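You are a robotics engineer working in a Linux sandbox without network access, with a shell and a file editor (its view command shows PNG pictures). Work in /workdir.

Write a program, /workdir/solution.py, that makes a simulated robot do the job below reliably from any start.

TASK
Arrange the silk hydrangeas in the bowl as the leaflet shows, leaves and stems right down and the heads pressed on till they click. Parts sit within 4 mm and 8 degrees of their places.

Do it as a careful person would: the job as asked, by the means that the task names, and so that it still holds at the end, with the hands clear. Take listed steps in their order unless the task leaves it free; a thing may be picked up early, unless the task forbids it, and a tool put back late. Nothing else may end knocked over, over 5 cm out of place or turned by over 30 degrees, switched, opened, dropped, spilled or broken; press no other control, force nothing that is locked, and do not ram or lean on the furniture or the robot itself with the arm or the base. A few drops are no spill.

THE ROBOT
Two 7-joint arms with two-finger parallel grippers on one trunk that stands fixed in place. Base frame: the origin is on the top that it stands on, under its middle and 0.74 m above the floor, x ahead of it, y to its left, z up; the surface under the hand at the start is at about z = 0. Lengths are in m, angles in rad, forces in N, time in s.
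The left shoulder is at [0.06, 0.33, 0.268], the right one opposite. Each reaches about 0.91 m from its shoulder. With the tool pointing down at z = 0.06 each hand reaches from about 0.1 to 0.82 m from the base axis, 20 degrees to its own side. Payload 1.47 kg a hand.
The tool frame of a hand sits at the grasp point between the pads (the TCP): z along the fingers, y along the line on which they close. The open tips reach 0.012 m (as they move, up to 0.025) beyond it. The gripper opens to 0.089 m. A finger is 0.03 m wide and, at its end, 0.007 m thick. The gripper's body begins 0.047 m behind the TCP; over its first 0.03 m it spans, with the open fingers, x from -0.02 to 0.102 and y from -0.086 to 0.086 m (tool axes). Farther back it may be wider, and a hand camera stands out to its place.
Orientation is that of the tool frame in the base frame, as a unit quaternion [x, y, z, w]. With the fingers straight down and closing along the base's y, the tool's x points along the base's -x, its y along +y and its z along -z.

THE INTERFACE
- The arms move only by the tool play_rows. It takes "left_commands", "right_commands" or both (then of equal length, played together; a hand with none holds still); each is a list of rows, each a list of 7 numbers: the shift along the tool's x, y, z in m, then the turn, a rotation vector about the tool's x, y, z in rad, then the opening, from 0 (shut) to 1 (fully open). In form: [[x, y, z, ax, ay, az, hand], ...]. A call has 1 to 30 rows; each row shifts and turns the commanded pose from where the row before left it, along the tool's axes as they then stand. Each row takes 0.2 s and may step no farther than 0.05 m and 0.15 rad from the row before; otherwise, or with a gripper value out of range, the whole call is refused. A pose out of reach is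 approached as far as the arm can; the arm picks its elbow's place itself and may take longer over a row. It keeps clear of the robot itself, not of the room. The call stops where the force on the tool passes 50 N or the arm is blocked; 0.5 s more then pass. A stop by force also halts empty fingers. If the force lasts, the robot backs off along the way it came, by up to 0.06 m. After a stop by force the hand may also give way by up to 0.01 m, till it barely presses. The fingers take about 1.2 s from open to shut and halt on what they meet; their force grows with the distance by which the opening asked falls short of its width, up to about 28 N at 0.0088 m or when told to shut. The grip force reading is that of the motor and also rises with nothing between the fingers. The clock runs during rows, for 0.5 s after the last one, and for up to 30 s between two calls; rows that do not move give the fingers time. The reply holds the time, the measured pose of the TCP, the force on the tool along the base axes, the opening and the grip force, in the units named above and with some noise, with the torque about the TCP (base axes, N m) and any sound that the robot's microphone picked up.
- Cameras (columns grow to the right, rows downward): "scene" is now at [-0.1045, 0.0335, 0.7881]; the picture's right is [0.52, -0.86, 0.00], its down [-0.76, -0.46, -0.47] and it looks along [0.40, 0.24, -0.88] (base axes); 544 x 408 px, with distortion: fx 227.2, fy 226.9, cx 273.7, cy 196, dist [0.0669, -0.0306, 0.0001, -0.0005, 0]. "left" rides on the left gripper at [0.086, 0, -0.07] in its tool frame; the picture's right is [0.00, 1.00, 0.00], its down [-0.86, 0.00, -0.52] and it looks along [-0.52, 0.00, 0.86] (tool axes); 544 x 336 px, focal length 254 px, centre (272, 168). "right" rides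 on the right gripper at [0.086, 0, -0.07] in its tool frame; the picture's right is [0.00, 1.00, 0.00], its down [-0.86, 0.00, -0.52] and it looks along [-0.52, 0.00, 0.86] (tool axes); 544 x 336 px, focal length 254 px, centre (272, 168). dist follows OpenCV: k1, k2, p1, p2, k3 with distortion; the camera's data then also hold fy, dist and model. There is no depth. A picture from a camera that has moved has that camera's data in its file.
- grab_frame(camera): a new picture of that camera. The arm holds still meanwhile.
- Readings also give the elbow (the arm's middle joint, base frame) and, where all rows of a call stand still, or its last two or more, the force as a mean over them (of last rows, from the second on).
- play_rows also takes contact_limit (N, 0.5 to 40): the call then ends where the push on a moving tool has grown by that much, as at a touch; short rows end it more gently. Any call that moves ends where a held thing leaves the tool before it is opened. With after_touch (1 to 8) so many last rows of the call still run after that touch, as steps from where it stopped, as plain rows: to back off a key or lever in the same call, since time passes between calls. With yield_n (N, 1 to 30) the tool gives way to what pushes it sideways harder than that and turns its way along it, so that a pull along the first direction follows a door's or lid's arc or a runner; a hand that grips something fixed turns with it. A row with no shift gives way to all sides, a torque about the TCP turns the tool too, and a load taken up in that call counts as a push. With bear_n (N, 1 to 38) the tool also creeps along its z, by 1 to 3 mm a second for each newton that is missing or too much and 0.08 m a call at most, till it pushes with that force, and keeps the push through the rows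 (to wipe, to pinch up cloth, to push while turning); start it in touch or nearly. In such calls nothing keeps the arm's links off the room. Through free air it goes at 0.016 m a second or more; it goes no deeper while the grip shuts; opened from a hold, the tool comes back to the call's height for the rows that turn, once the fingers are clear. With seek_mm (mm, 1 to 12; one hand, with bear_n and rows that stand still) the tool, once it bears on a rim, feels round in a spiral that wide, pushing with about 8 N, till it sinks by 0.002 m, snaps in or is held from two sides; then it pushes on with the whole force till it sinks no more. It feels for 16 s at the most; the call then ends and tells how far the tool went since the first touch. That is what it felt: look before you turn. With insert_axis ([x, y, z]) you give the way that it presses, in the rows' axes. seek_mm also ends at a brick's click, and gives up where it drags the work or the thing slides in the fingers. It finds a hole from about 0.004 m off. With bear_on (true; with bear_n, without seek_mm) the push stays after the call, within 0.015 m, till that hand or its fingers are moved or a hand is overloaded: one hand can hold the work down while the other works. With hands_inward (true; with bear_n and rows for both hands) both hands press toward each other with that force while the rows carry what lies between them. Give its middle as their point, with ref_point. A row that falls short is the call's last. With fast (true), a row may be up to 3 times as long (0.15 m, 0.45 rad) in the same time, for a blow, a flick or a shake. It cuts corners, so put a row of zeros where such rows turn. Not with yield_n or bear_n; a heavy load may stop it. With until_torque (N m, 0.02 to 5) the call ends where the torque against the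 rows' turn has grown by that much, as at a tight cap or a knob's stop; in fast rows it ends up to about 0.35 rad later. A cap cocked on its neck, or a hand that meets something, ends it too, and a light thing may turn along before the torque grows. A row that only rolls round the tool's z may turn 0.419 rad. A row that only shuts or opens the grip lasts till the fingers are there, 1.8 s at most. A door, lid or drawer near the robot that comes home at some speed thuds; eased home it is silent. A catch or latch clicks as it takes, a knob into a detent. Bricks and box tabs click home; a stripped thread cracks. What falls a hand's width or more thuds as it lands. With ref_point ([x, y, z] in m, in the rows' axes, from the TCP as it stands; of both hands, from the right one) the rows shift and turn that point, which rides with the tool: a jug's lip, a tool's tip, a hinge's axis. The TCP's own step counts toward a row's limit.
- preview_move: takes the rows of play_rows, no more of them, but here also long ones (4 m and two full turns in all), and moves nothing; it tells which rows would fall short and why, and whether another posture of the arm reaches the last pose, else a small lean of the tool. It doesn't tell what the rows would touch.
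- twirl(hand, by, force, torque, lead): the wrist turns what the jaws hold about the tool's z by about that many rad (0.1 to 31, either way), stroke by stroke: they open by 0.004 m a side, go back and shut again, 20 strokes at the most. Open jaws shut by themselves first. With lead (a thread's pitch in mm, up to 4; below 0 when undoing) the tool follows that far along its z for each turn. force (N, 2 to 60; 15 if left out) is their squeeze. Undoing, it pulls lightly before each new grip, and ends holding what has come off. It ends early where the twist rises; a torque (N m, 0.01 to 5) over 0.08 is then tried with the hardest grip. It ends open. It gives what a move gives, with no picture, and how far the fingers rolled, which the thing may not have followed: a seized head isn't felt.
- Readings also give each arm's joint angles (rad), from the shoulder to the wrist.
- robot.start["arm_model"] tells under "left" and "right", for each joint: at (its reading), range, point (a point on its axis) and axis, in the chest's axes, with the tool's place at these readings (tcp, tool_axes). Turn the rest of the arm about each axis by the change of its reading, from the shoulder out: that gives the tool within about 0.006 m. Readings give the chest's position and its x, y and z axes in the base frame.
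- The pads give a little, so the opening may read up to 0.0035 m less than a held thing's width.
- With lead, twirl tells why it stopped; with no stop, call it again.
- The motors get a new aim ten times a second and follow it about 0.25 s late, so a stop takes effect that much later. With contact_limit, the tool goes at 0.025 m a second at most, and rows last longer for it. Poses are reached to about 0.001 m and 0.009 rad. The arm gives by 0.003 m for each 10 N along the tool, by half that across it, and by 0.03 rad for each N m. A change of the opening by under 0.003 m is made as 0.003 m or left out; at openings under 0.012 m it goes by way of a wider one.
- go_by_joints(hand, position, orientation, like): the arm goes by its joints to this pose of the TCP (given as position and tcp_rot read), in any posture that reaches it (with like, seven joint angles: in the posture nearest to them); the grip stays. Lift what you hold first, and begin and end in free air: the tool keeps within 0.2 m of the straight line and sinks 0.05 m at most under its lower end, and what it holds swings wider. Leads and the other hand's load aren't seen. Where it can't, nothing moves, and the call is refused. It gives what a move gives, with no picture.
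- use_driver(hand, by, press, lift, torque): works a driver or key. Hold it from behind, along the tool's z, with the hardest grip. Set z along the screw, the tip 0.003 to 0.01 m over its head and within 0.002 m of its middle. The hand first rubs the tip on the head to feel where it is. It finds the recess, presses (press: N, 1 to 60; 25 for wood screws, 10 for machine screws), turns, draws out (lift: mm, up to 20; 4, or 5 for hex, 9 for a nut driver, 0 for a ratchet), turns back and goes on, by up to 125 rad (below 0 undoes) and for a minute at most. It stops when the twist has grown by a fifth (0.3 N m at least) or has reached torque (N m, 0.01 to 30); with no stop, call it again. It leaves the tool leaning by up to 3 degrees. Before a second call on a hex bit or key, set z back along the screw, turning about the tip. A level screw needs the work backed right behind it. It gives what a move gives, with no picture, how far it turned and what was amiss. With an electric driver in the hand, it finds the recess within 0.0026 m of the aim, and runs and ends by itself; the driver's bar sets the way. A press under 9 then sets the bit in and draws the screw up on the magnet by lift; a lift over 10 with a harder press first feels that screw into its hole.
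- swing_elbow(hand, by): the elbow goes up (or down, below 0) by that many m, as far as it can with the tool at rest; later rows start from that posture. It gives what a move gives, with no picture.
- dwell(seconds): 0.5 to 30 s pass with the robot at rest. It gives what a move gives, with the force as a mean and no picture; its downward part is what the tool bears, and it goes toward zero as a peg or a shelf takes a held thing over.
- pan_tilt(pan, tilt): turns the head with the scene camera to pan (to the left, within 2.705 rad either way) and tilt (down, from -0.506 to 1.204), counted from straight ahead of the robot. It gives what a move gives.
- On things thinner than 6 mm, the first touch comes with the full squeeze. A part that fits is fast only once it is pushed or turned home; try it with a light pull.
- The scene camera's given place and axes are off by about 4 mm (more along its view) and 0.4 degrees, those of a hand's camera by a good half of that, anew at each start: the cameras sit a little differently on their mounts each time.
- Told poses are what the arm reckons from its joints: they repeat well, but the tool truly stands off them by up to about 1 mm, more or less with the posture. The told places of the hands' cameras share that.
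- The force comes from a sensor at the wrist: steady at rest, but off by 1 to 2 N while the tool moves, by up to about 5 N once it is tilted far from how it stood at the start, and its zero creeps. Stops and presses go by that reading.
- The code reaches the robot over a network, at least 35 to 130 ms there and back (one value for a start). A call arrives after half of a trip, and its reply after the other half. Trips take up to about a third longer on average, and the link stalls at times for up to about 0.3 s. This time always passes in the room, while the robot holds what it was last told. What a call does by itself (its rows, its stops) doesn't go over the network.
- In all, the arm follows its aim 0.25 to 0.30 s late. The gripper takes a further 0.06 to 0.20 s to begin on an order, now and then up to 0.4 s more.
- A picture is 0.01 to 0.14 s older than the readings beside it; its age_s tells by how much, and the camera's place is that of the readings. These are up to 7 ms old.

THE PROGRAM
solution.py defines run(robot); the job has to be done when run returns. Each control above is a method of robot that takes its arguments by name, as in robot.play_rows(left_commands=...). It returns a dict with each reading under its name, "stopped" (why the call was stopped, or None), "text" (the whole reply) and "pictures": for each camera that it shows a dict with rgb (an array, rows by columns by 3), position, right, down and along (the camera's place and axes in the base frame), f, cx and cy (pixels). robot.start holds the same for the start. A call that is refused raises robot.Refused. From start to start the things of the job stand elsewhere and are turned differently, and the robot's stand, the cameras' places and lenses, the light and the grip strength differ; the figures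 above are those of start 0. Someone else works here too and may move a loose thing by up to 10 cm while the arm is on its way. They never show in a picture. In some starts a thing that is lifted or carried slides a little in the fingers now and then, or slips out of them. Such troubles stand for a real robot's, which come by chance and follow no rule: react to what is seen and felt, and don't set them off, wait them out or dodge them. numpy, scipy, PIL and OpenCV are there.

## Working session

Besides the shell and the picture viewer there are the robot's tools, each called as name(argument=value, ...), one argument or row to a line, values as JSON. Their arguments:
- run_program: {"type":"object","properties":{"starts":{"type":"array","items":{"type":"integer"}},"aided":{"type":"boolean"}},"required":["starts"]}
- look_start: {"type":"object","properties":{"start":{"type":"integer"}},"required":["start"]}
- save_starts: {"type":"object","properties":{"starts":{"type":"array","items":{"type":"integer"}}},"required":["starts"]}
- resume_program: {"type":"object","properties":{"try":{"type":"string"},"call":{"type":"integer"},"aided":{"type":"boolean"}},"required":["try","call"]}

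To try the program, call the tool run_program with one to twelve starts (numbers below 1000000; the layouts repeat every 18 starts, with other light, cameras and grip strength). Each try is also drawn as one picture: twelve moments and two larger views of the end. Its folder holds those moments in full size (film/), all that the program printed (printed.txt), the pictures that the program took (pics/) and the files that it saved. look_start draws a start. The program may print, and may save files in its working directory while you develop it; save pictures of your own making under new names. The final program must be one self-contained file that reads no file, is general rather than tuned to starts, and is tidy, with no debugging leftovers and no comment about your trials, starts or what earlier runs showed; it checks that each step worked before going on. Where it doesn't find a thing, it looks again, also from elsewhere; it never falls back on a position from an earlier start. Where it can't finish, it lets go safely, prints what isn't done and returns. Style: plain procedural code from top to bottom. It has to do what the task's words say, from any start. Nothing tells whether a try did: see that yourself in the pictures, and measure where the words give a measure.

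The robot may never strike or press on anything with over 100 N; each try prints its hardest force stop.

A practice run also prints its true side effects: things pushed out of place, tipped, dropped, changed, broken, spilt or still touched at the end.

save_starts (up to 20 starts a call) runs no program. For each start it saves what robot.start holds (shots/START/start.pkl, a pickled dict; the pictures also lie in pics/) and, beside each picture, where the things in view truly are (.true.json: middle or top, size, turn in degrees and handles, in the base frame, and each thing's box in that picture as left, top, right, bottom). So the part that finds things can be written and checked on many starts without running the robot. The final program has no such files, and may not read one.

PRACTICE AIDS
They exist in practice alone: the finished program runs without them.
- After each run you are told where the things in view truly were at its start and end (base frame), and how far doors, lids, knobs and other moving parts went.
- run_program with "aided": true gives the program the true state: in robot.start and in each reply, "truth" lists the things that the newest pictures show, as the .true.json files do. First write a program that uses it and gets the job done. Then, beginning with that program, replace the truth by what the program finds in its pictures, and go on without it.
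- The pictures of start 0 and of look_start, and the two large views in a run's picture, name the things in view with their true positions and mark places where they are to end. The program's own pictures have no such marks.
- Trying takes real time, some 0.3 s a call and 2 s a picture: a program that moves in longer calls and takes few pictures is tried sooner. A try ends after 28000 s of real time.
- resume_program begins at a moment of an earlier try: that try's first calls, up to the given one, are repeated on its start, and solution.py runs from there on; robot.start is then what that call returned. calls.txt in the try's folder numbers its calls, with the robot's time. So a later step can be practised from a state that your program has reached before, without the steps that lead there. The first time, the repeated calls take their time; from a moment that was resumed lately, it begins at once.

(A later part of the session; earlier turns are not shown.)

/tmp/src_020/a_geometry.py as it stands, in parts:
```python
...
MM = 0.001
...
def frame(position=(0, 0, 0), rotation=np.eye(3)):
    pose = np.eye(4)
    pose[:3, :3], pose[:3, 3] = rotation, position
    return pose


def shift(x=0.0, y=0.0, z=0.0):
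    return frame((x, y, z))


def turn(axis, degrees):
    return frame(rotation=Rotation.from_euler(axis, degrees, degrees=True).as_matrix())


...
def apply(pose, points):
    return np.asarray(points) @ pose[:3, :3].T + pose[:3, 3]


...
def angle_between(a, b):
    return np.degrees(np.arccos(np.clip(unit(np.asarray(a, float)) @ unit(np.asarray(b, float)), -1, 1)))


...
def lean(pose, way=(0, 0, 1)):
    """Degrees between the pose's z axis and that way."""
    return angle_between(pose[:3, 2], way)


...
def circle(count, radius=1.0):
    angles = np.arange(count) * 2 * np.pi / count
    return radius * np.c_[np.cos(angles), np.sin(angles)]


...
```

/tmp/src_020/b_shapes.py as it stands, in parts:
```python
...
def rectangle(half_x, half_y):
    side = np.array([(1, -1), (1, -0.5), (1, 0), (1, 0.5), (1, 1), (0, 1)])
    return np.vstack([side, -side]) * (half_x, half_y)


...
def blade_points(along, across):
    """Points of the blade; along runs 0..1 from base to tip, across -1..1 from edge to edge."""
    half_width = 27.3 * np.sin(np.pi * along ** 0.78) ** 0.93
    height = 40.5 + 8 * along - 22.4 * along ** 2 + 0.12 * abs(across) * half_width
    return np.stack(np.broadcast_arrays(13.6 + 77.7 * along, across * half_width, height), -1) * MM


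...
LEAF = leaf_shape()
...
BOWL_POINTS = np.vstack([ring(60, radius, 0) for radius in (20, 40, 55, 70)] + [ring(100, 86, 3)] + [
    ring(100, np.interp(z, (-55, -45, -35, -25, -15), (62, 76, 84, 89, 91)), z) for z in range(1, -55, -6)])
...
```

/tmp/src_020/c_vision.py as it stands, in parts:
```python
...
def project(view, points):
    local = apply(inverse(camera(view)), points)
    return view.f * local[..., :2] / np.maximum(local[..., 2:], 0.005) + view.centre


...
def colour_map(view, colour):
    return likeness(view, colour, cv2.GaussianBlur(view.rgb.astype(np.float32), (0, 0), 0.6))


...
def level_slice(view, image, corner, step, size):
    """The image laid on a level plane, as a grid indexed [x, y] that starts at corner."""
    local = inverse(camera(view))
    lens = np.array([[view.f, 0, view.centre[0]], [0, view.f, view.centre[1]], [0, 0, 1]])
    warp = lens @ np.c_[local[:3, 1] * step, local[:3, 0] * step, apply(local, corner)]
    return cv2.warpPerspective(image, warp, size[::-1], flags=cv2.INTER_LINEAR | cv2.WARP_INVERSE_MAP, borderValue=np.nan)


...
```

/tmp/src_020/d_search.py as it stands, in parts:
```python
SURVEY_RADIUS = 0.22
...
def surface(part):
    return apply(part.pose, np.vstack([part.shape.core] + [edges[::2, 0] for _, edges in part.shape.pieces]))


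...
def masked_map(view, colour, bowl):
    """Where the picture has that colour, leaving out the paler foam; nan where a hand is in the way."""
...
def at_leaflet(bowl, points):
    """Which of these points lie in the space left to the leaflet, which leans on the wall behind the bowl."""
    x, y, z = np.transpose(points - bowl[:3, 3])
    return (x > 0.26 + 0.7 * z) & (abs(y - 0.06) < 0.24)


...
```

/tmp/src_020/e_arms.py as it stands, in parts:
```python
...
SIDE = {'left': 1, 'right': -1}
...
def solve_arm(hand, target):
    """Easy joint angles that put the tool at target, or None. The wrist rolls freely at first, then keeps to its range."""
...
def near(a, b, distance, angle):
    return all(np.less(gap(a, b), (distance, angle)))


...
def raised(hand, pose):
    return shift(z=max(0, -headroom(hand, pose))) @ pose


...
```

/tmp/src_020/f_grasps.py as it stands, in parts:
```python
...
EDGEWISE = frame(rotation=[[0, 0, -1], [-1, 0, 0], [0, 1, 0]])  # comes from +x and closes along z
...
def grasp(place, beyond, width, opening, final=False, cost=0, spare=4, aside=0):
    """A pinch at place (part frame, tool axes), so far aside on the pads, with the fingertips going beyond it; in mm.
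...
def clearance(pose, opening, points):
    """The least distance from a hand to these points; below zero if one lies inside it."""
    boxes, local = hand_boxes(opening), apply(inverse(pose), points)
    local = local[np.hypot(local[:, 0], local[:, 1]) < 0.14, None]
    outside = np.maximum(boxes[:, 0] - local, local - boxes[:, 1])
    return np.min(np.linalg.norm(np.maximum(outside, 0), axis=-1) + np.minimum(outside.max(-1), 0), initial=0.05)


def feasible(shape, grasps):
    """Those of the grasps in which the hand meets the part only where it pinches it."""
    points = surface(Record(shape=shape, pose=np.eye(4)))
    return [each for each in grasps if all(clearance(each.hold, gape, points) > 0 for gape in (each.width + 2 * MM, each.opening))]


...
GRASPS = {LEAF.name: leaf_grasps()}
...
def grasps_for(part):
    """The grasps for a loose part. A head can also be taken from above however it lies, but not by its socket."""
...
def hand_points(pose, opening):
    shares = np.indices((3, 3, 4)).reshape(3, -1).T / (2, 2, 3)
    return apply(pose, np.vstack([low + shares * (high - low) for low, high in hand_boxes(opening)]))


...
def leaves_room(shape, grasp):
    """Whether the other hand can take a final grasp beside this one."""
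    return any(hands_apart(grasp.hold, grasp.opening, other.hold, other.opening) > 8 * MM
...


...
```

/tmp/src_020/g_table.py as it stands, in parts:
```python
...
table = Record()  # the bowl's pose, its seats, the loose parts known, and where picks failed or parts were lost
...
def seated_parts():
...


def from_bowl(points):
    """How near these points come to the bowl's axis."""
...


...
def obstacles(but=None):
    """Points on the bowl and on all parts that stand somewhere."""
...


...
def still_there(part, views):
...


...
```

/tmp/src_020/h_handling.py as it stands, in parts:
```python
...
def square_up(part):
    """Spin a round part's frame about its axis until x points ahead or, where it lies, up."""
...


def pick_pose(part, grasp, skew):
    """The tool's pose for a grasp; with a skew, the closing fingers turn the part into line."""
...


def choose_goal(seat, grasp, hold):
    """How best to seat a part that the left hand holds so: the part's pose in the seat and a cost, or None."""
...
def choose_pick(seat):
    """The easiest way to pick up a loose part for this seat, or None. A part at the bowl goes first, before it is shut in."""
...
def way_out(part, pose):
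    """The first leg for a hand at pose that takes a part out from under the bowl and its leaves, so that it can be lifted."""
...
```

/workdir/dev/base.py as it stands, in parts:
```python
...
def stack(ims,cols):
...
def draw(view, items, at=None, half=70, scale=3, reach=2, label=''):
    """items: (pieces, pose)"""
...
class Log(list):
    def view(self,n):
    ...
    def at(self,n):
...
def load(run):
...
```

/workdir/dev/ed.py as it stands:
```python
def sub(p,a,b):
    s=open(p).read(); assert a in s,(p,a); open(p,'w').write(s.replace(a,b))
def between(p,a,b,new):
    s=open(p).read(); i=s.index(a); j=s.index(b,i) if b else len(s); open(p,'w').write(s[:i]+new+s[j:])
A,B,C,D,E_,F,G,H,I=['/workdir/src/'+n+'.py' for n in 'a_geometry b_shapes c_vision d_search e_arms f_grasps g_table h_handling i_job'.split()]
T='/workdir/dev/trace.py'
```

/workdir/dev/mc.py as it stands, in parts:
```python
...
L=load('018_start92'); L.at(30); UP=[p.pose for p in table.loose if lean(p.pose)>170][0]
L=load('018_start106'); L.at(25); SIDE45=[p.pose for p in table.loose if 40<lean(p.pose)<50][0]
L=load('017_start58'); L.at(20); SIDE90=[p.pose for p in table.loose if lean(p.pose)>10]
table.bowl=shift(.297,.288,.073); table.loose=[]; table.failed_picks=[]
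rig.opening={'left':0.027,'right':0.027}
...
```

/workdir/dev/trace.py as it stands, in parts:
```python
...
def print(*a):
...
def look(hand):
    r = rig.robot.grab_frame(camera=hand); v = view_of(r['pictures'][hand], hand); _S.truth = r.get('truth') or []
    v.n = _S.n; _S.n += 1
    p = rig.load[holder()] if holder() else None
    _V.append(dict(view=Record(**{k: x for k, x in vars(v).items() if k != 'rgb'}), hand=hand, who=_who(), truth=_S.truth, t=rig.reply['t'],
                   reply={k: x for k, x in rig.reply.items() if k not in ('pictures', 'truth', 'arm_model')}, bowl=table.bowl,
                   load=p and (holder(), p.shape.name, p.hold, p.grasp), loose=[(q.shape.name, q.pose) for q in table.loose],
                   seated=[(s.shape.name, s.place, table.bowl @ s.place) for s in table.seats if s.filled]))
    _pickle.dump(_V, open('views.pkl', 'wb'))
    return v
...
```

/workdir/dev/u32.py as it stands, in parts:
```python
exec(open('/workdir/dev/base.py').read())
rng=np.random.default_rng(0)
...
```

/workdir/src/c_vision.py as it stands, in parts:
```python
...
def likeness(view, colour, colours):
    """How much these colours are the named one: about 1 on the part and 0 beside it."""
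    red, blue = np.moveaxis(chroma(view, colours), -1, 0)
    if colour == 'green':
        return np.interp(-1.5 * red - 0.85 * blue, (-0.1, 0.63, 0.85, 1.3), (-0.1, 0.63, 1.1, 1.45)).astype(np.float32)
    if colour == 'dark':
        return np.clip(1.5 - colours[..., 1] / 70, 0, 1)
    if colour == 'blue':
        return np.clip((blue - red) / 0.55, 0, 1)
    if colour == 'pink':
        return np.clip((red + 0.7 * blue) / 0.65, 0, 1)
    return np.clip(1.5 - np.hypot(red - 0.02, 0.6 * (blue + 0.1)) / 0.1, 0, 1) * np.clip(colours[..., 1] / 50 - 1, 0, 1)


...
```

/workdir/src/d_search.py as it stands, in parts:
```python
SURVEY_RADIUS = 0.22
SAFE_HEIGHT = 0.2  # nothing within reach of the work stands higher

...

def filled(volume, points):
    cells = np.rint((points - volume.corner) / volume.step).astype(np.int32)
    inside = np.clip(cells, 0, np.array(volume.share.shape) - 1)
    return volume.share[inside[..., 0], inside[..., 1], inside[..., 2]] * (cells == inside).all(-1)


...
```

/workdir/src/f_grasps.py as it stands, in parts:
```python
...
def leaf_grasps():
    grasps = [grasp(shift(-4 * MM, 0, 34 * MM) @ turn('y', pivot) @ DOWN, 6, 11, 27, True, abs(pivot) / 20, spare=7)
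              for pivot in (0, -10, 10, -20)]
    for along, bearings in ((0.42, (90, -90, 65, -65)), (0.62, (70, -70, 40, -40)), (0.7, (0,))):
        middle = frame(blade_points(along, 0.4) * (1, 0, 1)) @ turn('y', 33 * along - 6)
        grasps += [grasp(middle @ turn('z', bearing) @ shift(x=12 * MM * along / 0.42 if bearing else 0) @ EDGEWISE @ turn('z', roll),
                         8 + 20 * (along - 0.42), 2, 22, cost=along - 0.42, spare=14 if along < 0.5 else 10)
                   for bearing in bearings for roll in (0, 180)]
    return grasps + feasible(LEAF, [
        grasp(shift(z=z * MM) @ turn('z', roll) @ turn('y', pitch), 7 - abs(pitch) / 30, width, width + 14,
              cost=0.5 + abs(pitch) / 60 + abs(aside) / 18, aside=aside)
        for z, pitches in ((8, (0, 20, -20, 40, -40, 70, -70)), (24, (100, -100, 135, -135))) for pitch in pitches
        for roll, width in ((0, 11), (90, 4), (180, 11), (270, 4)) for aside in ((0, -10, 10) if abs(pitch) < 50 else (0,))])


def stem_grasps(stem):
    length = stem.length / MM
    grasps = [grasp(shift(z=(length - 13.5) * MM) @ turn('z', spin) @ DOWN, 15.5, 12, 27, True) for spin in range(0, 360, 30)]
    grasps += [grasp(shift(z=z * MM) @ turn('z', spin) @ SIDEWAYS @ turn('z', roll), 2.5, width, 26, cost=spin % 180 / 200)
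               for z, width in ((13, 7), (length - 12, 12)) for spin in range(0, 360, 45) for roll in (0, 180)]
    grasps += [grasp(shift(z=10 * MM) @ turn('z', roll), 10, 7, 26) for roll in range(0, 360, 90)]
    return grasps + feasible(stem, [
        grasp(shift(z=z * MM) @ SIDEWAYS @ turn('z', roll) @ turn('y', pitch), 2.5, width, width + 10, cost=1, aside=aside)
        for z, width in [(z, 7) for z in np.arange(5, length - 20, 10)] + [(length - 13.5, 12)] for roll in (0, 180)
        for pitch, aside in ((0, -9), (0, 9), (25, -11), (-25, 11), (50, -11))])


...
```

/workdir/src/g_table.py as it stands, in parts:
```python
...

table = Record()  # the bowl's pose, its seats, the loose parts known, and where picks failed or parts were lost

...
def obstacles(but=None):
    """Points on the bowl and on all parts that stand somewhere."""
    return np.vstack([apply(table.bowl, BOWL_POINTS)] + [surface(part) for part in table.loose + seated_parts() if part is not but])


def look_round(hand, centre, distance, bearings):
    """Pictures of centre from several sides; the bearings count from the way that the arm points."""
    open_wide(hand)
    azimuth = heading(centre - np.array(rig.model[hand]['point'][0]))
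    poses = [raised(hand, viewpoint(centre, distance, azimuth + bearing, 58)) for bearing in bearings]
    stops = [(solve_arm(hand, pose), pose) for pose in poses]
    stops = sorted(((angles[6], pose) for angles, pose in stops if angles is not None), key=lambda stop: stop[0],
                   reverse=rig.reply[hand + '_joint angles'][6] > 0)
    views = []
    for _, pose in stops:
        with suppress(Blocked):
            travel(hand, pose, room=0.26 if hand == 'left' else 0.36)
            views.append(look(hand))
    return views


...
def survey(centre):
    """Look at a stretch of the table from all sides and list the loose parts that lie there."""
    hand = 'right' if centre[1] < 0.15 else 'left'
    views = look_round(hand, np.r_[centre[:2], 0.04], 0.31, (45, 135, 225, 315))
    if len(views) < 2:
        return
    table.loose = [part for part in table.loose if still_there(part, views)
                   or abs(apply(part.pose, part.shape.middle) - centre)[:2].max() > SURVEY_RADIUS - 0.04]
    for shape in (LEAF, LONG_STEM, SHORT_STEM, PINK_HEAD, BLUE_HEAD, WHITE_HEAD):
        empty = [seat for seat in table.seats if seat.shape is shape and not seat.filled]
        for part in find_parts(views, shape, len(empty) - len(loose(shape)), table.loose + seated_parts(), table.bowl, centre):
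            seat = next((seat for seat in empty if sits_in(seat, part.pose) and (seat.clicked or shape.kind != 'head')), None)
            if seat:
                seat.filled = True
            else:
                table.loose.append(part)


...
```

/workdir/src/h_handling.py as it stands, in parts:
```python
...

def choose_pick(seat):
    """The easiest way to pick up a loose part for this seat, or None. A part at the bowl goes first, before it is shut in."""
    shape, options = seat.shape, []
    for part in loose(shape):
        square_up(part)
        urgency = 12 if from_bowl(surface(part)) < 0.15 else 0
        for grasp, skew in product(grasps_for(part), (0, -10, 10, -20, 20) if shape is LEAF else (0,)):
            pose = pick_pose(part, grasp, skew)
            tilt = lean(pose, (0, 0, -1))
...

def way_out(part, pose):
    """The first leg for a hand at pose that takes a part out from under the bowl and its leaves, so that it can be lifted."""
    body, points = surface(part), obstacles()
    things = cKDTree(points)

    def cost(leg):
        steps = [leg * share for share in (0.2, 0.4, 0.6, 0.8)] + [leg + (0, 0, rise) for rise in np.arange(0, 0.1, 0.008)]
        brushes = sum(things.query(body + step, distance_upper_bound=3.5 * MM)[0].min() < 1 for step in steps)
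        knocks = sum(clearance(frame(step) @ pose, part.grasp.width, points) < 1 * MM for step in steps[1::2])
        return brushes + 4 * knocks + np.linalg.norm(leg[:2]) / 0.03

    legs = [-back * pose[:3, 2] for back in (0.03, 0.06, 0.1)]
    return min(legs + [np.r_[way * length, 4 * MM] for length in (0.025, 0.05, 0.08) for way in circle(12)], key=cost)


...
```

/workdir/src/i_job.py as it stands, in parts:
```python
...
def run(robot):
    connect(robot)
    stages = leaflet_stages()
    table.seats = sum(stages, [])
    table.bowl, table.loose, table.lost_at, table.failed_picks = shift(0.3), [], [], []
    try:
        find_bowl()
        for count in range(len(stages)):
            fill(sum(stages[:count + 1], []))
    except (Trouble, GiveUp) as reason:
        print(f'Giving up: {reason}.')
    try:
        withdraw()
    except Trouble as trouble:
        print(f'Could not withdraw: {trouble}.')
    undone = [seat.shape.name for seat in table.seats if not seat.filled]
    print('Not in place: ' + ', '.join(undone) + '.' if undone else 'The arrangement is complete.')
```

View /workdir/dev/v.png

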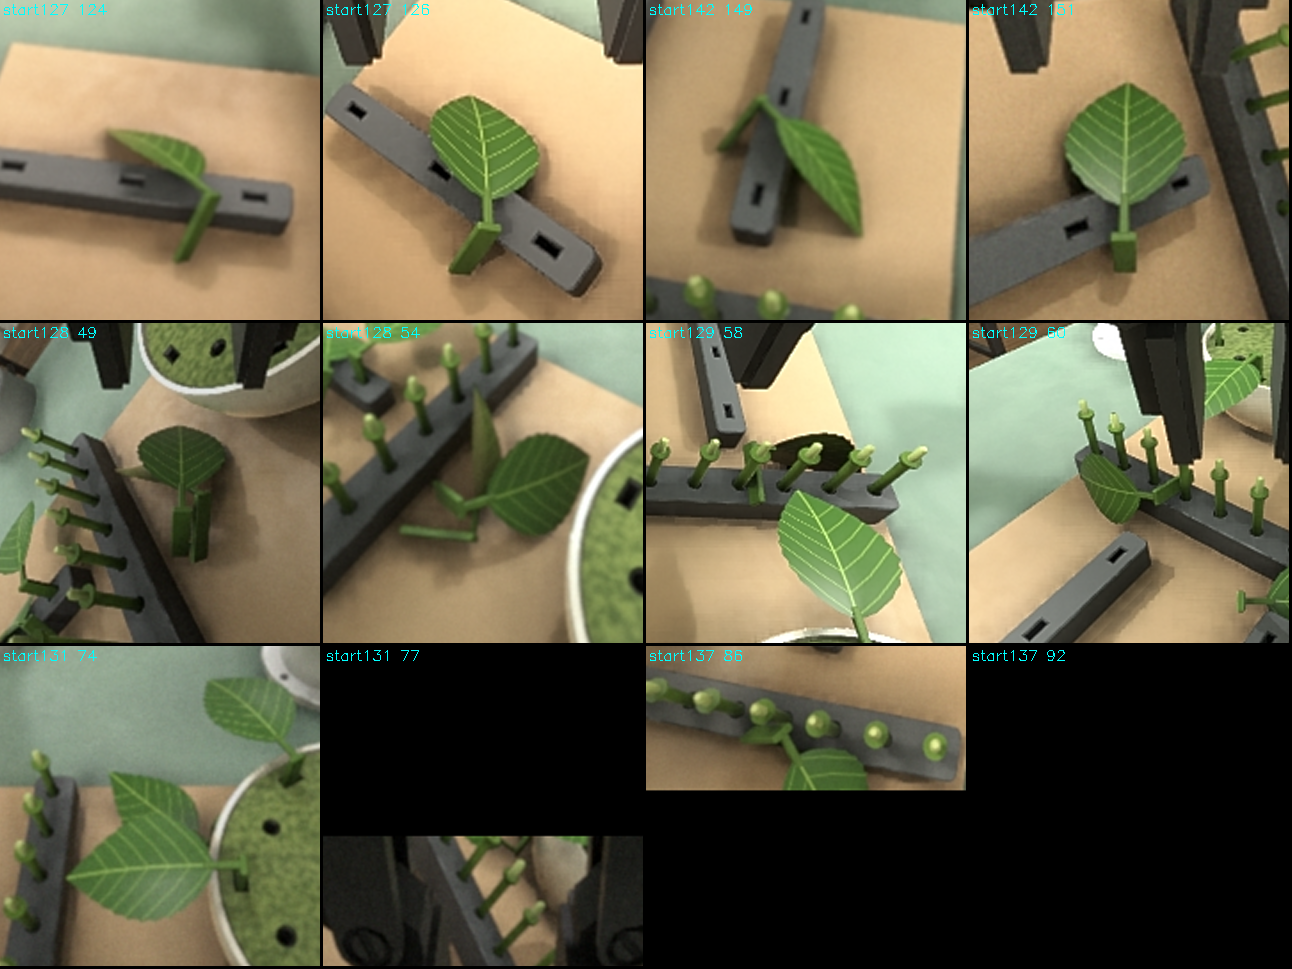

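```bash
cd /workdir; python3 - <<'E'
exec(open('/workdir/dev/ed.py').read())
sub(C,"""    return np.clip(1.5 - np.hypot(red - 0.02, 0.6 * (blue + 0.1)) / 0.1, 0, 1) * np.clip(colours[..., 1] / 50 - 1, 0, 1)
""","""    if colour == 'grey':
        return np.clip(1.5 - np.hypot(red, blue) / 0.16, 0, 1) * (colours[..., 1] < 0.9 * np.nanmedian(colours[..., 1]))
    return np.clip(1.5 - np.hypot(red - 0.02, 0.6 * (blue + 0.1)) / 0.1, 0, 1) * np.clip(colours[..., 1] / 50 - 1, 0, 1)
""")
sub(D,"def filled(volume, points):",'''def find_racks(views, bowl, centre):
    """Points in the grey racks round centre: under where the views agree on grey at the height of their tops."""
    corner, step = np.r_[np.subtract(centre[:2], SURVEY_RADIUS), RACK_HEIGHT], 4 * MM
    maps = [np.where(colour_map(view, 'green') > 0.6, np.nan, masked_map(view, 'grey', bowl)) for view in views]
    slices = np.array([level_slice(view, shares, corner, step, (110, 110)) for view, shares in zip(views, maps)])
    cells = np.argwhere(np.nansum(slices, 0) > 0.85 * np.maximum(np.isfinite(slices).sum(0), 2))
    return np.vstack([corner + np.c_[cells, np.full(len(cells), -depth)] * step for depth in (0, 2, 4)])


def filled(volume, points):''')
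sub(D,"SAFE_HEIGHT =","RACK_HEIGHT = 0.036\nSAFE_HEIGHT =")
E
cat > dev/u34.py <<'E'
exec(open('/workdir/dev/base.py').read())
ims=[]
for f in sorted(glob.glob('/workdir/runs/02[0]_*/out.txt')+glob.glob('/workdir/runs/019_*/out.txt')):
    run=f.split('/')[3]; L=load(run); S=[l for l in open(f) if ' survey ' in l]; l=S[len(ims)%2*min(3,len(S)-1)]
    n=int(l.split('view ')[1].split()[0]); c=np.array([float(x) for x in l.split('[')[1].split(']')[0].split()])*MM
    L.at(n); views=[L.view(k) for k in range(n,n+4) if L[k]['who']=='look_round']
    P=find_racks(views,table.bowl,c); P=P[P[:,2]>0.035]
    im=np.zeros((200,260,3),np.uint8)+40
    X=lambda p:(int(130-(p[1]-0.08)*450),int(100-(p[0]-0.36)*450))
    for p in P: cv2.rectangle(im,X(p),(X(p)[0]+1,X(p)[1]+1),(255,255,255),-1)
    for p in [(.308,.032),(.308,-.096),(.42,.032),(.42,-.096),(.222,.098),(.402,.098),(.297,.288)]: cv2.circle(im,X(p),2,(0,0,255),-1)
    cv2.putText(im,run[9:],(2,14),0,0.5,(255,255,0)); ims.append(im)
cv2.imwrite('/workdir/dev/v.png',stack(ims,6))
E
python3 dev/u34.py
```

```text
(no output)
```

View /workdir/dev/v.png

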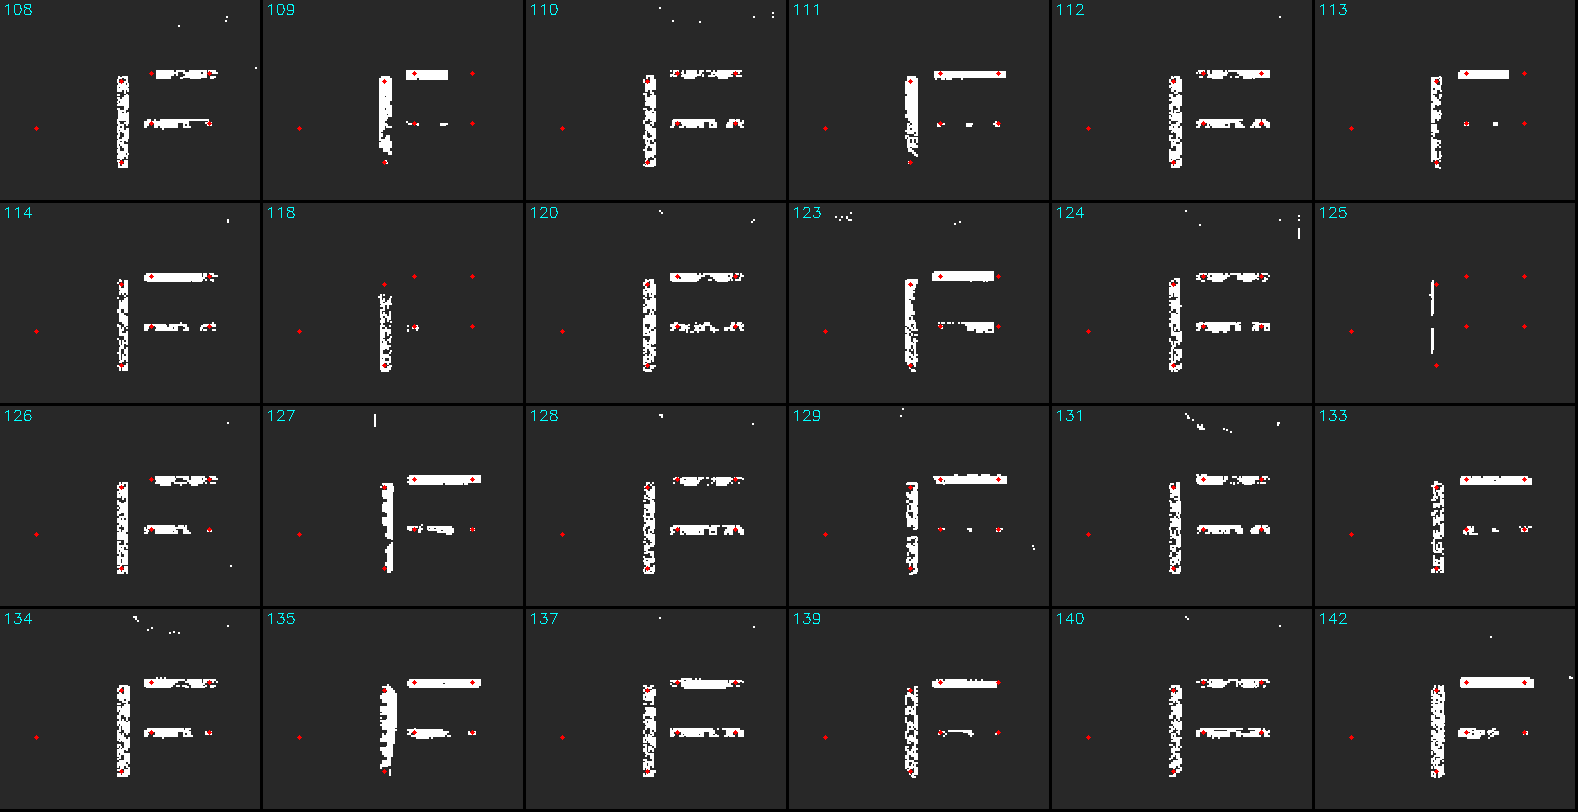

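```bash
cd /workdir; python3 - <<'E'
exec(open('/workdir/dev/ed.py').read())
sub(D,"> 0.85 * np.maximum(np.isfinite(slices).sum(0), 2))","> 0.72 * np.maximum(np.isfinite(slices).sum(0), 2.5))")
sub(C,"< 0.9 * np.nanmedian","< np.nanmedian")
sub(G,"""    table.loose = [part for part in table.loose if still_there(part, views)""","""    racks = np.vstack([table.racks, find_racks(views, table.bowl, centre)])
    table.racks = racks[np.unique(np.floor(racks / (4 * MM)), axis=0, return_index=True)[1]]
    table.loose = [part for part in table.loose if still_there(part, views)""")
sub(G,'''    """Points on the bowl and on all parts that stand somewhere."""
    return np.vstack([apply(table.bowl, BOWL_POINTS)] + [surface(part) for part in table.loose + seated_parts() if part is not but])
''','''    """Points on the bowl, on the racks and on all parts that stand somewhere."""
    parts = [surface(part) for part in table.loose + seated_parts() if part is not but]
    return np.vstack([apply(table.bowl, BOWL_POINTS), table.racks] + parts)
''')
sub(G,"the bowl's pose, its seats, the loose parts known,","the bowl's pose, its seats, the racks, the loose parts known,")
sub(I,"    table.bowl, table.loose, table.lost_at, table.failed_picks = shift(0.3), [], [], []\n","    table.bowl, table.racks = shift(0.3), np.zeros((0, 3))\n    table.loose, table.lost_at, table.failed_picks = [], [], []\n")
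between(F,"    return grasps + feasible(LEAF, [","def stem_grasps","""    return grasps + feasible(LEAF, [
        grasp(shift(z=z * MM) @ turn('z', roll) @ turn('y', pitch), 5, width, width + 14,
              cost=0.5 + z / 16 + abs(pitch) / 120 + abs(aside) / 18, aside=aside)
        for z, pitches in ((7, range(-120, 121, 20)), (22, (80, -80, 110, -110, 140, -140)), (37, range(80, 281, 20)))
        for pitch in pitches for roll, width in ((0, 11), (90, 4), (180, 11), (270, 4)) for aside in (0, -10, 10)])


""")
sub('/workdir/dev/base.py',"table.failed_picks=[]","table.failed_picks=[]; table.racks=l.get('racks',np.zeros((0,3)))")
sub(T,"bowl=table.bowl,","bowl=table.bowl, racks=table.racks,")
sub('/workdir/dev/mc.py',"table.failed_picks=[]","table.failed_picks=[]; table.racks=np.zeros((0,3))")
E
cat > dev/u35.py <<'E'
# replay every pick of a dropped/loose leaf with the rack model
exec(open('/workdir/dev/base.py').read())
print(len(GRASPS['leaf']))
for f in sorted(glob.glob('/workdir/runs/020_*/out.txt'))+['/workdir/runs/019_start%d/out.txt'%k for k in (108,112,113)]:
    run=f.split('/')[3]; L=load(run); racks=np.zeros((0,3)); seen=[]; out=[]
    for l in [l for l in open(f) if ' survey ' in l]:
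        n=int(l.split('view ')[1].split()[0]); c=np.array([float(x) for x in l.split('[')[1].split(']')[0].split()])*MM
        if n+4>=len(L): continue
        L.at(n); views=[L.view(k) for k in range(n,n+4) if L[k]['who']=='look_round']
        racks=np.vstack([racks,find_racks(views,table.bowl,c)]); racks=racks[np.unique(np.floor(racks/.004),axis=0,return_index=True)[1]]
        L.at(n+len(views)); table.racks=racks; all_=table.loose
        for p in [p for p in all_ if p.shape is LEAF and lean(p.pose)>8]:
            if any(near(p.pose,q,0.006,10) for q in seen): continue
            seen.append(p.pose); seat=next(s for s in table.seats if not s.filled)
            _l=loose; loose=lambda shape:[p]; t0=time.time(); o=choose_pick(seat); loose=_l
            w=(apply(p.pose,LEAF.middle)*1000).round().astype(int)
            out.append('%d,%d/%.0f:%s'%(w[0],w[1],lean(p.pose),'NONE' if not o else '%s%d t%.0f k%d%s'%(o.hand[0],[g is o.grasp for g in GRASPS['leaf']].index(True),lean(pick_pose(p,o.grasp,o.skew),(0,0,-1)),o.skew,'*'*int(o.tight)))+(' %.0fs'%(time.time()-t0) if time.time()-t0>3 else ''))
    print(run[9:],len(racks),*out,sep=' | ')
E
time python3 dev/u35.py
```

```text
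233
126 | 2793 | 405,50/12:l1 t2 k0* | 245,-147/73:r4 t20 k0 | 186,150/160:r76 t7 k0 | 341,129/144:r70 t12 k10 | 406,183/179:r94 t1 k0 | 398,-172/50:r6 t24 k20
127 | 3012 | 293,-18/41:NONE | 284,163/178:r91 t2 k0* | 409,-179/175:r91 t5 k0
128 | 3663 | 301,-14/35:NONE | 316,149/48:l201 t44 k20 | 321,165/46:l3 t42 k0 | 309,136/76:r5 t13 k-20 | 303,165/52:l3 t49 k0 | 368,412/179:l89 t1 k0*
129 | 3696 | 267,76/77:r148 t6 k10* | 405,44/48:l3 t45 k0 | 426,70/147:r112 t7 k0
131 | 3972 | 505,36/38:NONE | 260,149/174:r91 t6 k0 | 231,172/179:r105 t21 k0* | 231,176/180:NONE
133 | 3063 | 367,-176/179:r85 t1 k0 | 288,51/33:l206 t36 k0* 3s | 285,60/38:l208 t14 k-20* 5s | 281,37/22:l1 t8 k10* | 287,65/31:l1 t18 k-10* | 267,342/174:r85 t12 k10 | 351,302/57:l4 t33 k0
134 | 4158 | 214,-132/48:l1 t26 k-20 | 247,70/30:NONE | 404,-23/29:l3 t5 k20* | 203,38/62:l0 t53 k-10 | 127,143/48:l0 t48 k0 | 203,-167/179:r93 t1 k0*
135 | 3063 | 509,-34/63:r151 t23 k0* | 289,-40/32:l3 t7 k-20* | 286,35/48:NONE | 476,-29/48:r4 t36 k10 | 284,38/50:r13 t48 k-10* | 294,49/48:l13 t57 k0
137 | 3159 | 343,138/48:l3 t26 k20 | 279,132/44:l205 t20 k-10* | 333,139/179:r93 t1 k0* | 254,-51/179:r88 t1 k0 | 402,-147/159:r100 t3 k0
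139 | 2841 | 250,-115/16:l1 t6 k0 | 299,-5/39:l181 t32 k-20* | 361,59/30:r5 t50 k-10 | 186,-15/160:r76 t5 k0 | 371,-8/176:r91 t4 k0* | 296,-7/40:NONE
140 | 3048 | 251,168/179:r95 t1 k0 | 302,-7/22:l206 t28 k0* 4s | 348,248/8:l213 t8 k0* | 436,246/179:r86 t1 k0*
142 | 4023 | 286,4/41:NONE | 340,63/14:l0 t14 k0* | 175,4/168:r85 t12 k0
108 | 4269 | 405,50/12:l1 t2 k0 | 245,-147/74:r4 t19 k0 | 237,192/177:r95 t3 k0*
112 | 2733 | 486,-53/16:l1 t6 k0 | 285,58/32:l206 t28 k-10* 4s
113 | 2445 | 473,57/8:l1 t2 k0 | 269,162/179:r95 t11 k10*
real	1m17.291s
user	1m16.438s
sys	0m0.828s
```

```bash
cd /workdir; python3 - <<'E'
s=open('dev/u35.py').read()
s=s.replace("for f in sorted(glob.glob('/workdir/runs/020_*/out.txt'))+['/workdir/runs/019_start%d/out.txt'%k for k in (108,112,113)]:","CASES=[]\nfor f in sorted(glob.glob('/workdir/runs/020_*/out.txt'))+['/workdir/runs/019_start%d/out.txt'%k for k in (108,112,113)]:")
s=s.replace("            _l=loose;","            CASES.append((run,n+len(views),racks,p.pose)); continue\n            _l=loose;")
s+="pickle.dump(CASES,open('/workdir/dev/cases.pkl','wb'))\n"
open('dev/u36.py','w').write(s)
E
python3 dev/u36.py >/dev/null; cat > dev/u37.py <<'E'
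exec(open('/workdir/dev/base.py').read())
CASES=pickle.load(open('/workdir/dev/cases.pkl','rb')); _l=loose; ims=[]; none=0
for run,n,racks,pose in CASES:
    L=load(run); L.at(n); table.racks=racks; p=[q for q in table.loose if np.allclose(q.pose,pose)][0]; seat=next(s for s in table.seats if not s.filled)
    loose=lambda shape:[p]; o=choose_pick(seat)
    if o: continue
    none+=1; pts=obstacles(but=p); R=[]
    for i,g in enumerate(GRASPS['leaf']):
        for skew in (0,-10,10,-20,20,-30,30,-40,40):
            q=pick_pose(p,g,skew); t=lean(q,(0,0,-1))
            if t>70: continue
            h=hand_points(q,g.opening)[:,2].min()-max(0,surface(p)[:,2].min())
            if h<-0.002: continue
            R.append((round(1000*min(clearance(q,g.width,pts),min(clearance(q@shift(z=-b),g.opening,pts) for b in (0,.03,.06))),1),i,skew,round(t)))
    print(run[9:],(apply(p.pose,LEAF.middle)*1000).round(),round(lean(p.pose)),sorted(R)[::-1][:5])
    v=L.view(n-2); im=draw(v,[(LEAF.pieces,p.pose)],apply(p.pose,LEAF.middle),half=55,scale=2.8,label=run[9:]); c=project(v,apply(p.pose,LEAF.middle))
    for q in project(v,racks[racks[:,2]>0.035]): cv2.circle(im,tuple(np.round(2.8*(c+55-q)).astype(int)),1,(255,0,0),-1)
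    ims.append(im)
print(none,'of',len(CASES)); cv2.imwrite('/workdir/dev/v.png',stack(ims,4))
E
python3 dev/u37.py
```

```text
127 [293. -18.  33.] 41 [(np.float64(-2.2), 224, -40, 32), (np.float64(-2.2), 201, 40, 32), (np.float64(-2.8), 224, -30, 35), (np.float64(-2.8), 201, 30, 35), (np.float64(-3.1), 219, -40, 3)]
128 [301. -14.  34.] 35 [(np.float64(-2.6), 224, -40, 36), (np.float64(-2.6), 201, 40, 36), (np.float64(-2.8), 224, -30, 37), (np.float64(-2.8), 221, -40, 21), (np.float64(-2.8), 204, 40, 21)]
131 [505.  36.  26.] 38 [(np.float64(23.7), 14, 20, 46), (np.float64(21.3), 15, -20, 46), (np.float64(16.5), 10, 30, 39), (np.float64(15.9), 11, -20, 46), (np.float64(15.9), 10, 20, 46)]
131 [231. 176.  21.] 180 [(np.float64(-2.7), 96, 0, 0), (np.float64(-2.7), 89, 0, 0), (np.float64(-3.2), 106, 0, 20), (np.float64(-3.2), 76, 0, 20), (np.float64(-4.0), 101, 0, 20)]
134 [247.  70.  47.] 30 [(np.float64(2.7), 17, -20, 64), (np.float64(2.7), 16, 20, 64), (np.float64(2.6), 17, -30, 56), (np.float64(2.6), 16, 30, 56), (np.float64(1.8), 17, -40, 49)]
135 [286.  35.  32.] 48 [(np.float64(2.4), 220, 40, 41), (np.float64(2.4), 207, -40, 41), (np.float64(1.3), 9, -40, 36), (np.float64(1.3), 8, 40, 36), (np.float64(0.7), 220, 30, 46)]
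139 [296.  -7.  32.] 40 [(np.float64(1.6), 219, -40, 4), (np.float64(1.6), 209, 40, 4), (np.float64(1.0), 218, -40, 4), (np.float64(1.0), 208, 40, 4), (np.float64(0.7), 215, -40, 14)]
142 [286.   4.  38.] 41 [(np.float64(1.3), 6, 40, 23), (np.float64(0.5), 7, -40, 23), (np.float64(-0.3), 7, -30, 28), (np.float64(-0.3), 6, 30, 28), (np.float64(-2.6), 224, 40, 32)]
8 of 66
```

View /workdir/dev/v.png

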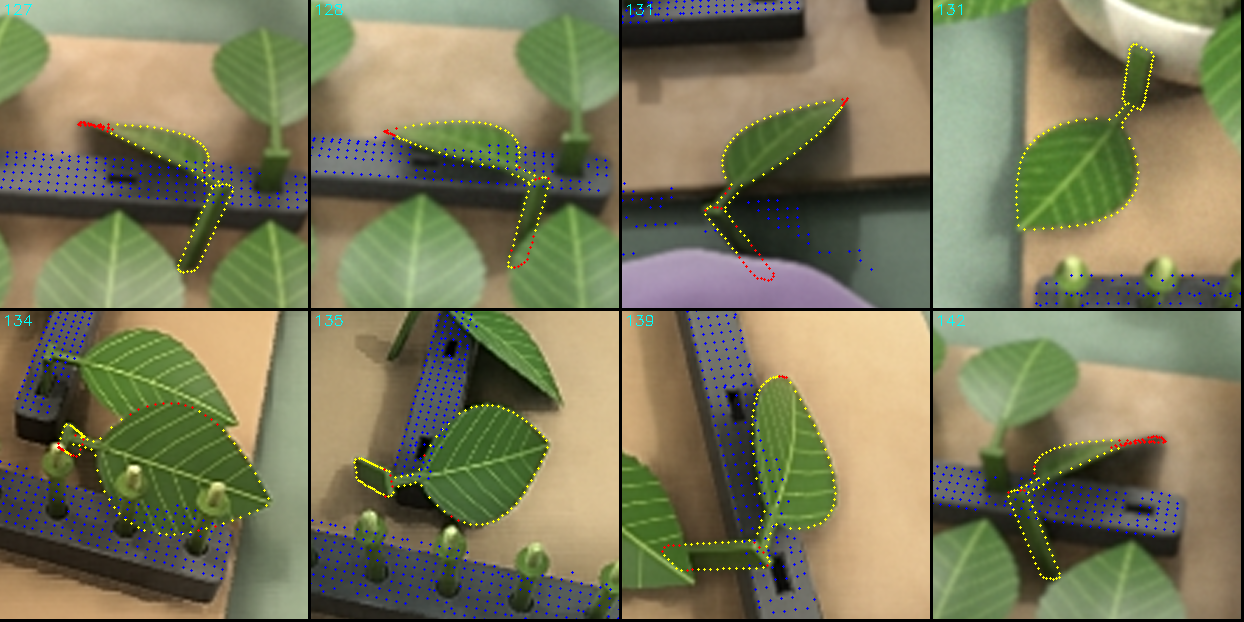

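```bash
cd /workdir; python3 - <<'E'
exec(open('/workdir/dev/ed.py').read())
sub(G,'''    """Points on the bowl, on the racks and on all parts that stand somewhere."""
    parts = [surface(part) for part in table.loose + seated_parts() if part is not but]
    return np.vstack([apply(table.bowl, BOWL_POINTS), table.racks] + parts)
''','''    """Points on the bowl and on all parts that stand somewhere."""
    return np.vstack([apply(table.bowl, BOWL_POINTS)] + [surface(part) for part in table.loose + seated_parts() if part is not but])
''')
between(F,"    for along, bearings in ((0.42","    return grasps + feasible(LEAF","""    for along, bearings, outward, beyond, spare, cost in (
            (0.42, (90, -90, 65, -65), 12, 8, 14, 0), (0.62, (70, -70, 40, -40), 18, 12, 10, 0.2),
            (0.7, (0,), 0, 14, 10, 0.3), (0.42, (90, -90), 22, 5, 4, 1), (0.6, (70, -70), 19, 5, 4, 1)):
        middle = frame(blade_points(along, 0.4) * (1, 0, 1)) @ turn('y', 33 * along - 6)
        grasps += [grasp(middle @ turn('z', bearing) @ shift(x=outward * MM) @ EDGEWISE @ turn('z', roll), beyond, 2, 22,
                         cost=cost, spare=spare) for bearing in bearings for roll in (0, 180)]
""")
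between(H,"def choose_pick(seat):","def way_out(",'''def pick_options(part):
    """The ways to take a loose part from more or less above, each with a first idea of its cost."""
    square_up(part)
    urgency = 12 if from_bowl(surface(part)) < 0.15 else 0  # a part at the bowl goes first, before it is shut in
    for grasp, skew in product(grasps_for(part), (0, -10, 10, -20, 20, -35, 35) if part.shape is LEAF else (0,)):
        pose = pick_pose(part, grasp, skew)
        tilt = lean(pose, (0, 0, -1))
        if tilt > 60:
            continue
        cost = grasp.cost + abs(skew) / 15 + 3 * (abs(skew) > 20) + angle_between(pose[:3, 0], (1, 0, 0)) / 180 - pose[1, 3] / 4
        for hand, detour in [('left', 0)] if grasp.final else [('right', 2.5), ('left', 6)]:
            awkward = tilt / (20 if SIDE[hand] * pose[1, 3] > -0.05 else 13)
            failures = sum(used == hand and near(pose, tried, 25 * MM, 30) for used, tried in table.failed_picks)
            yield Record(hand=hand, part=part, grasp=grasp, skew=skew, cost=cost + detour + awkward + 5 * failures - urgency)


def choose_pick(seat):
    """The easiest way to pick up a loose part for this seat, or None."""
    shape, best, least = seat.shape, None, np.inf
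    around = {id(part): (surface(part), obstacles(but=part)) for part in loose(shape)}
    for option in sorted((option for part in loose(shape) for option in pick_options(part)), key=lambda option: option.cost):
        if option.cost >= least:
            break
        hand, grasp, (body, points) = option.hand, option.grasp, around[id(option.part)]
        pose = pick_pose(option.part, grasp, option.skew)
        way = [pose @ shift(z=-back) for back in (0, 0.03, 0.06, 0.1, 0.15)]
        height = hand_points(pose, grasp.opening)[:, 2].min() - max(0, body[:, 2].min())
        if height < -2 * MM or clearance(pose, grasp.width, points) < -2 * MM:
            continue
        rack_room = min(clearance(pose, gape, table.racks) for gape in (grasp.width, grasp.opening))
        cost = option.cost + max(0, 25 - height / MM) / 15 + 2 * max(0, 2 - rack_room / MM)
        if cost >= least or clearance(pose, grasp.opening, body) < -1 * MM:
            continue
        room = min(clearance(stop, grasp.opening, points) for stop in way)
        cost += max(0, 6 - room / MM) / 3
        if cost >= least or room < -2 * MM or hand == 'right' and not leaves_room(shape, grasp):
            continue
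        if grasp.final and shape is LEAF:
            goal = choose_goal(seat, grasp, grasp.hold)
            cost += goal.cost if goal else 8
        if (cost < least and not any(at_leaflet(table.bowl, hand_points(stop, grasp.opening)).any() for stop in way)
                and all(solve_arm(hand, stop) is not None for stop in (pose, raised(hand, way[-1])))):
            best, least, option.tight = option, cost, min(room, rack_room) < 6 * MM
    return best


''')
sub(H,"    body, points = surface(part), obstacles()\n","    body, points = surface(part), np.vstack([obstacles(), table.racks])\n")
E
cat > dev/u38.py <<'E'
exec(open('/workdir/dev/base.py').read())
CASES=pickle.load(open('/workdir/dev/cases.pkl','rb')); out=[]
for run,n,racks,pose in CASES:
    L=load(run); L.at(n); table.racks=racks; p=[q for q in table.loose if np.allclose(q.pose,pose)][0]; seat=next(s for s in table.seats if not s.filled)
    loose=lambda shape:[p]; t0=time.time(); o=choose_pick(seat); t=time.time()-t0; w=(apply(p.pose,LEAF.middle)*1000).round().astype(int)
    if o: q=pick_pose(p,o.grasp,o.skew); rr=min(clearance(q,g,racks) for g in (o.grasp.width,o.grasp.opening))*1000
    if not o or rr<4 or t>3 or abs(o.skew)>20: out.append('%s %d,%d/%.0f:%s %.0fs'%(run[9:],w[0],w[1],lean(p.pose),'NONE' if not o else '%s%d t%.0f k%d rack%.0f'%(o.hand[0],[g is o.grasp for g in GRASPS['leaf']].index(True),lean(q,(0,0,-1)),o.skew,rr),t))
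print(*out,sep='\n')
E
python3 dev/u38.py
```

```text
126 398,-172/50:r6 t33 k10 rack3 0s
127 293,-18/41:r23 t35 k-20 rack-3 2s
128 301,-14/35:r23 t30 k-35 rack-2 3s
128 316,149/48:l1 t12 k35 rack23 1s
129 267,76/77:r156 t5 k20 rack1 1s
131 505,36/38:r10 t35 k35 rack17 1s
131 231,176/180:NONE 3s
133 288,51/33:l214 t28 k-10 rack2 3s
133 285,60/38:l3 t2 k-35 rack1 1s
133 281,37/22:l1 t8 k10 rack3 0s
133 287,65/31:l1 t18 k-10 rack2 0s
134 247,70/30:r23 t25 k-35 rack27 1s
134 404,-23/29:l1 t8 k20 rack2 0s
134 203,-167/179:r123 t45 k-20 rack2 0s
135 509,-34/63:r22 t31 k0 rack4 0s
135 289,-40/32:l3 t7 k-20 rack1 0s
135 286,35/48:r23 t28 k-20 rack2 0s
135 284,38/50:r23 t42 k0 rack2 0s
135 294,49/48:r23 t44 k0 rack2 0s
139 299,-5/39:r23 t26 k-35 rack-1 2s
139 371,-8/176:r96 t4 k0 rack4 0s
139 296,-7/40:l1 t18 k20 rack-3 2s
142 286,4/41:r24 t25 k35 rack6 1s
112 285,58/32:l214 t28 k-10 rack2 3s
113 473,57/8:l1 t2 k0 rack3 0s
```

```bash
cd /workdir; p(){ awk -v a=$2 -v b=$3 '$1>=a && $1<=b' runs/020_start$1/out.txt | grep -v 'found \(blue\|white\|pink\)' | cut -c1-${4:-250}; echo; }; p 127 295 345 | grep -A14 HANDOVER | head -16; p 137 500 540 | grep -A12 HANDOVER | tail -9; p 135 400 417; p 137 440 466 | grep -v refit
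```

```text
 314.6 HANDOVER right
 328.8    hold hand_over v58 2 0.83 [-0.4  0.2 -0.6  0.5  0.3  0.3] ERR [0.7 0.5 0.9] tilt 89.8/90
 333.5    close left True 10.9 27.8 [ 0.8 -0.5 -0.1]
 336.6   REFUSED go_by_joints it found no way there; nothing moved
 336.6   swing left False [-110.8  174.3  -50.8 -107.4   38.4  111. ] []
 337.4   REFUSED go_by_joints it found no way there; nothing moved
 337.4   swing left False [-110.9  174.5  -63.3 -107.4   38.4  111. ] []
 338.3   REFUSED go_by_joints it found no way there; nothing moved
 338.3   swing left False [-110.7  174.3  -63.1 -107.4   38.4  111. ] []
 341.4   REFUSED go_by_joints it found no way there; nothing moved
 341.4   swing left False [ 136.3    2.3  -95.9 -107.5   38.3  110.9] []
 341.4 PRINT Trying again: the left hand cannot get there.
 341.4   REFUSED go_by_joints it found no way there; nothing moved
 341.4   swing left False [ 136.3    2.3  -95.9 -107.5   38.3  110.9] []
 341.4   REFUSED go_by_joints it found no way there; nothing moved
 533.6   swing left False [ -88.9 -207.5  -39.7   91.9   18.7  -75.8] []
 533.6   REFUSED go_by_joints it found no way there; nothing moved
 533.6   swing left False [ -88.9 -207.5  -39.7   91.9   18.7  -75.8] []
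 533.6   REFUSED go_by_joints it found no way there; nothing moved
 533.6   swing left False [ -88.9 -207.5  -39.7   91.9   18.7  -75.8] []
 537.3   REFUSED go_by_joints it found no way there; nothing moved
 537.3   swing left False [  2.8  80.1 -97.8  91.9  18.6 -75.7] []
 537.3 PRINT Trying again: the left hand cannot get there.

 408.5    found leaf 0.86 [286.2  34.7  31.1] 48 ERR [-0.3 -0.1 -2.4] tilt 47.5/48
 408.5 PICK leaf ('right', 9, -20, [286.0, 35.0, 31.0], 'tilt 46')
 408.5 PRINT Trying again: the right hand cannot reach that far.
 408.5 PICK leaf ('right', 12, 20, [286.0, 35.0, 31.0], 'tilt 45')
 408.5   REFUSED go_by_joints it found no way there; nothing moved
 408.5   swing right False [-32.2  87.9  72.8  32.3  31.   23.5] []
 408.5   REFUSED go_by_joints it found no way there; nothing moved
 408.5   swing right False [-32.2  87.9  72.8  32.3  31.   23.5] []
 408.5   REFUSED go_by_joints it found no way there; nothing moved
 408.5   swing right False [-32.2  87.9  72.8  32.3  31.   23.5] []
 415.9   REFUSED go_by_joints it found no way there; nothing moved
 415.9   swing right False [ -83.7 -201.9 -203.5   32.3   31.    23.6] []
 415.9 PRINT Trying again: the right hand cannot get there.
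 415.9 PICK leaf ('left', 5, 0, [286.0, 35.0, 31.0], 'tilt 45')
 415.9   REFUSED go_by_joints it found no way there; nothing moved
 415.9   swing left False [ 356.2 -218.9  364.7   17.7  -61.  -152. ] []

 444.6    hold inspect v81 3 0.00 [-0.   0.2 -0.6  0.6  0.1  0. ] no truth
 449.8    hold inspect v83 4 0.01 [-0.  -0.6 -0.8  2.7  0.1 -0.4] no truth
 449.8 SET_DOWN right
 465.1 PRINT Trying again: the leaf in the right hand could not be made out.
 465.1 survey [253.9 -51.2  21. ] view 84 cpu 37
```

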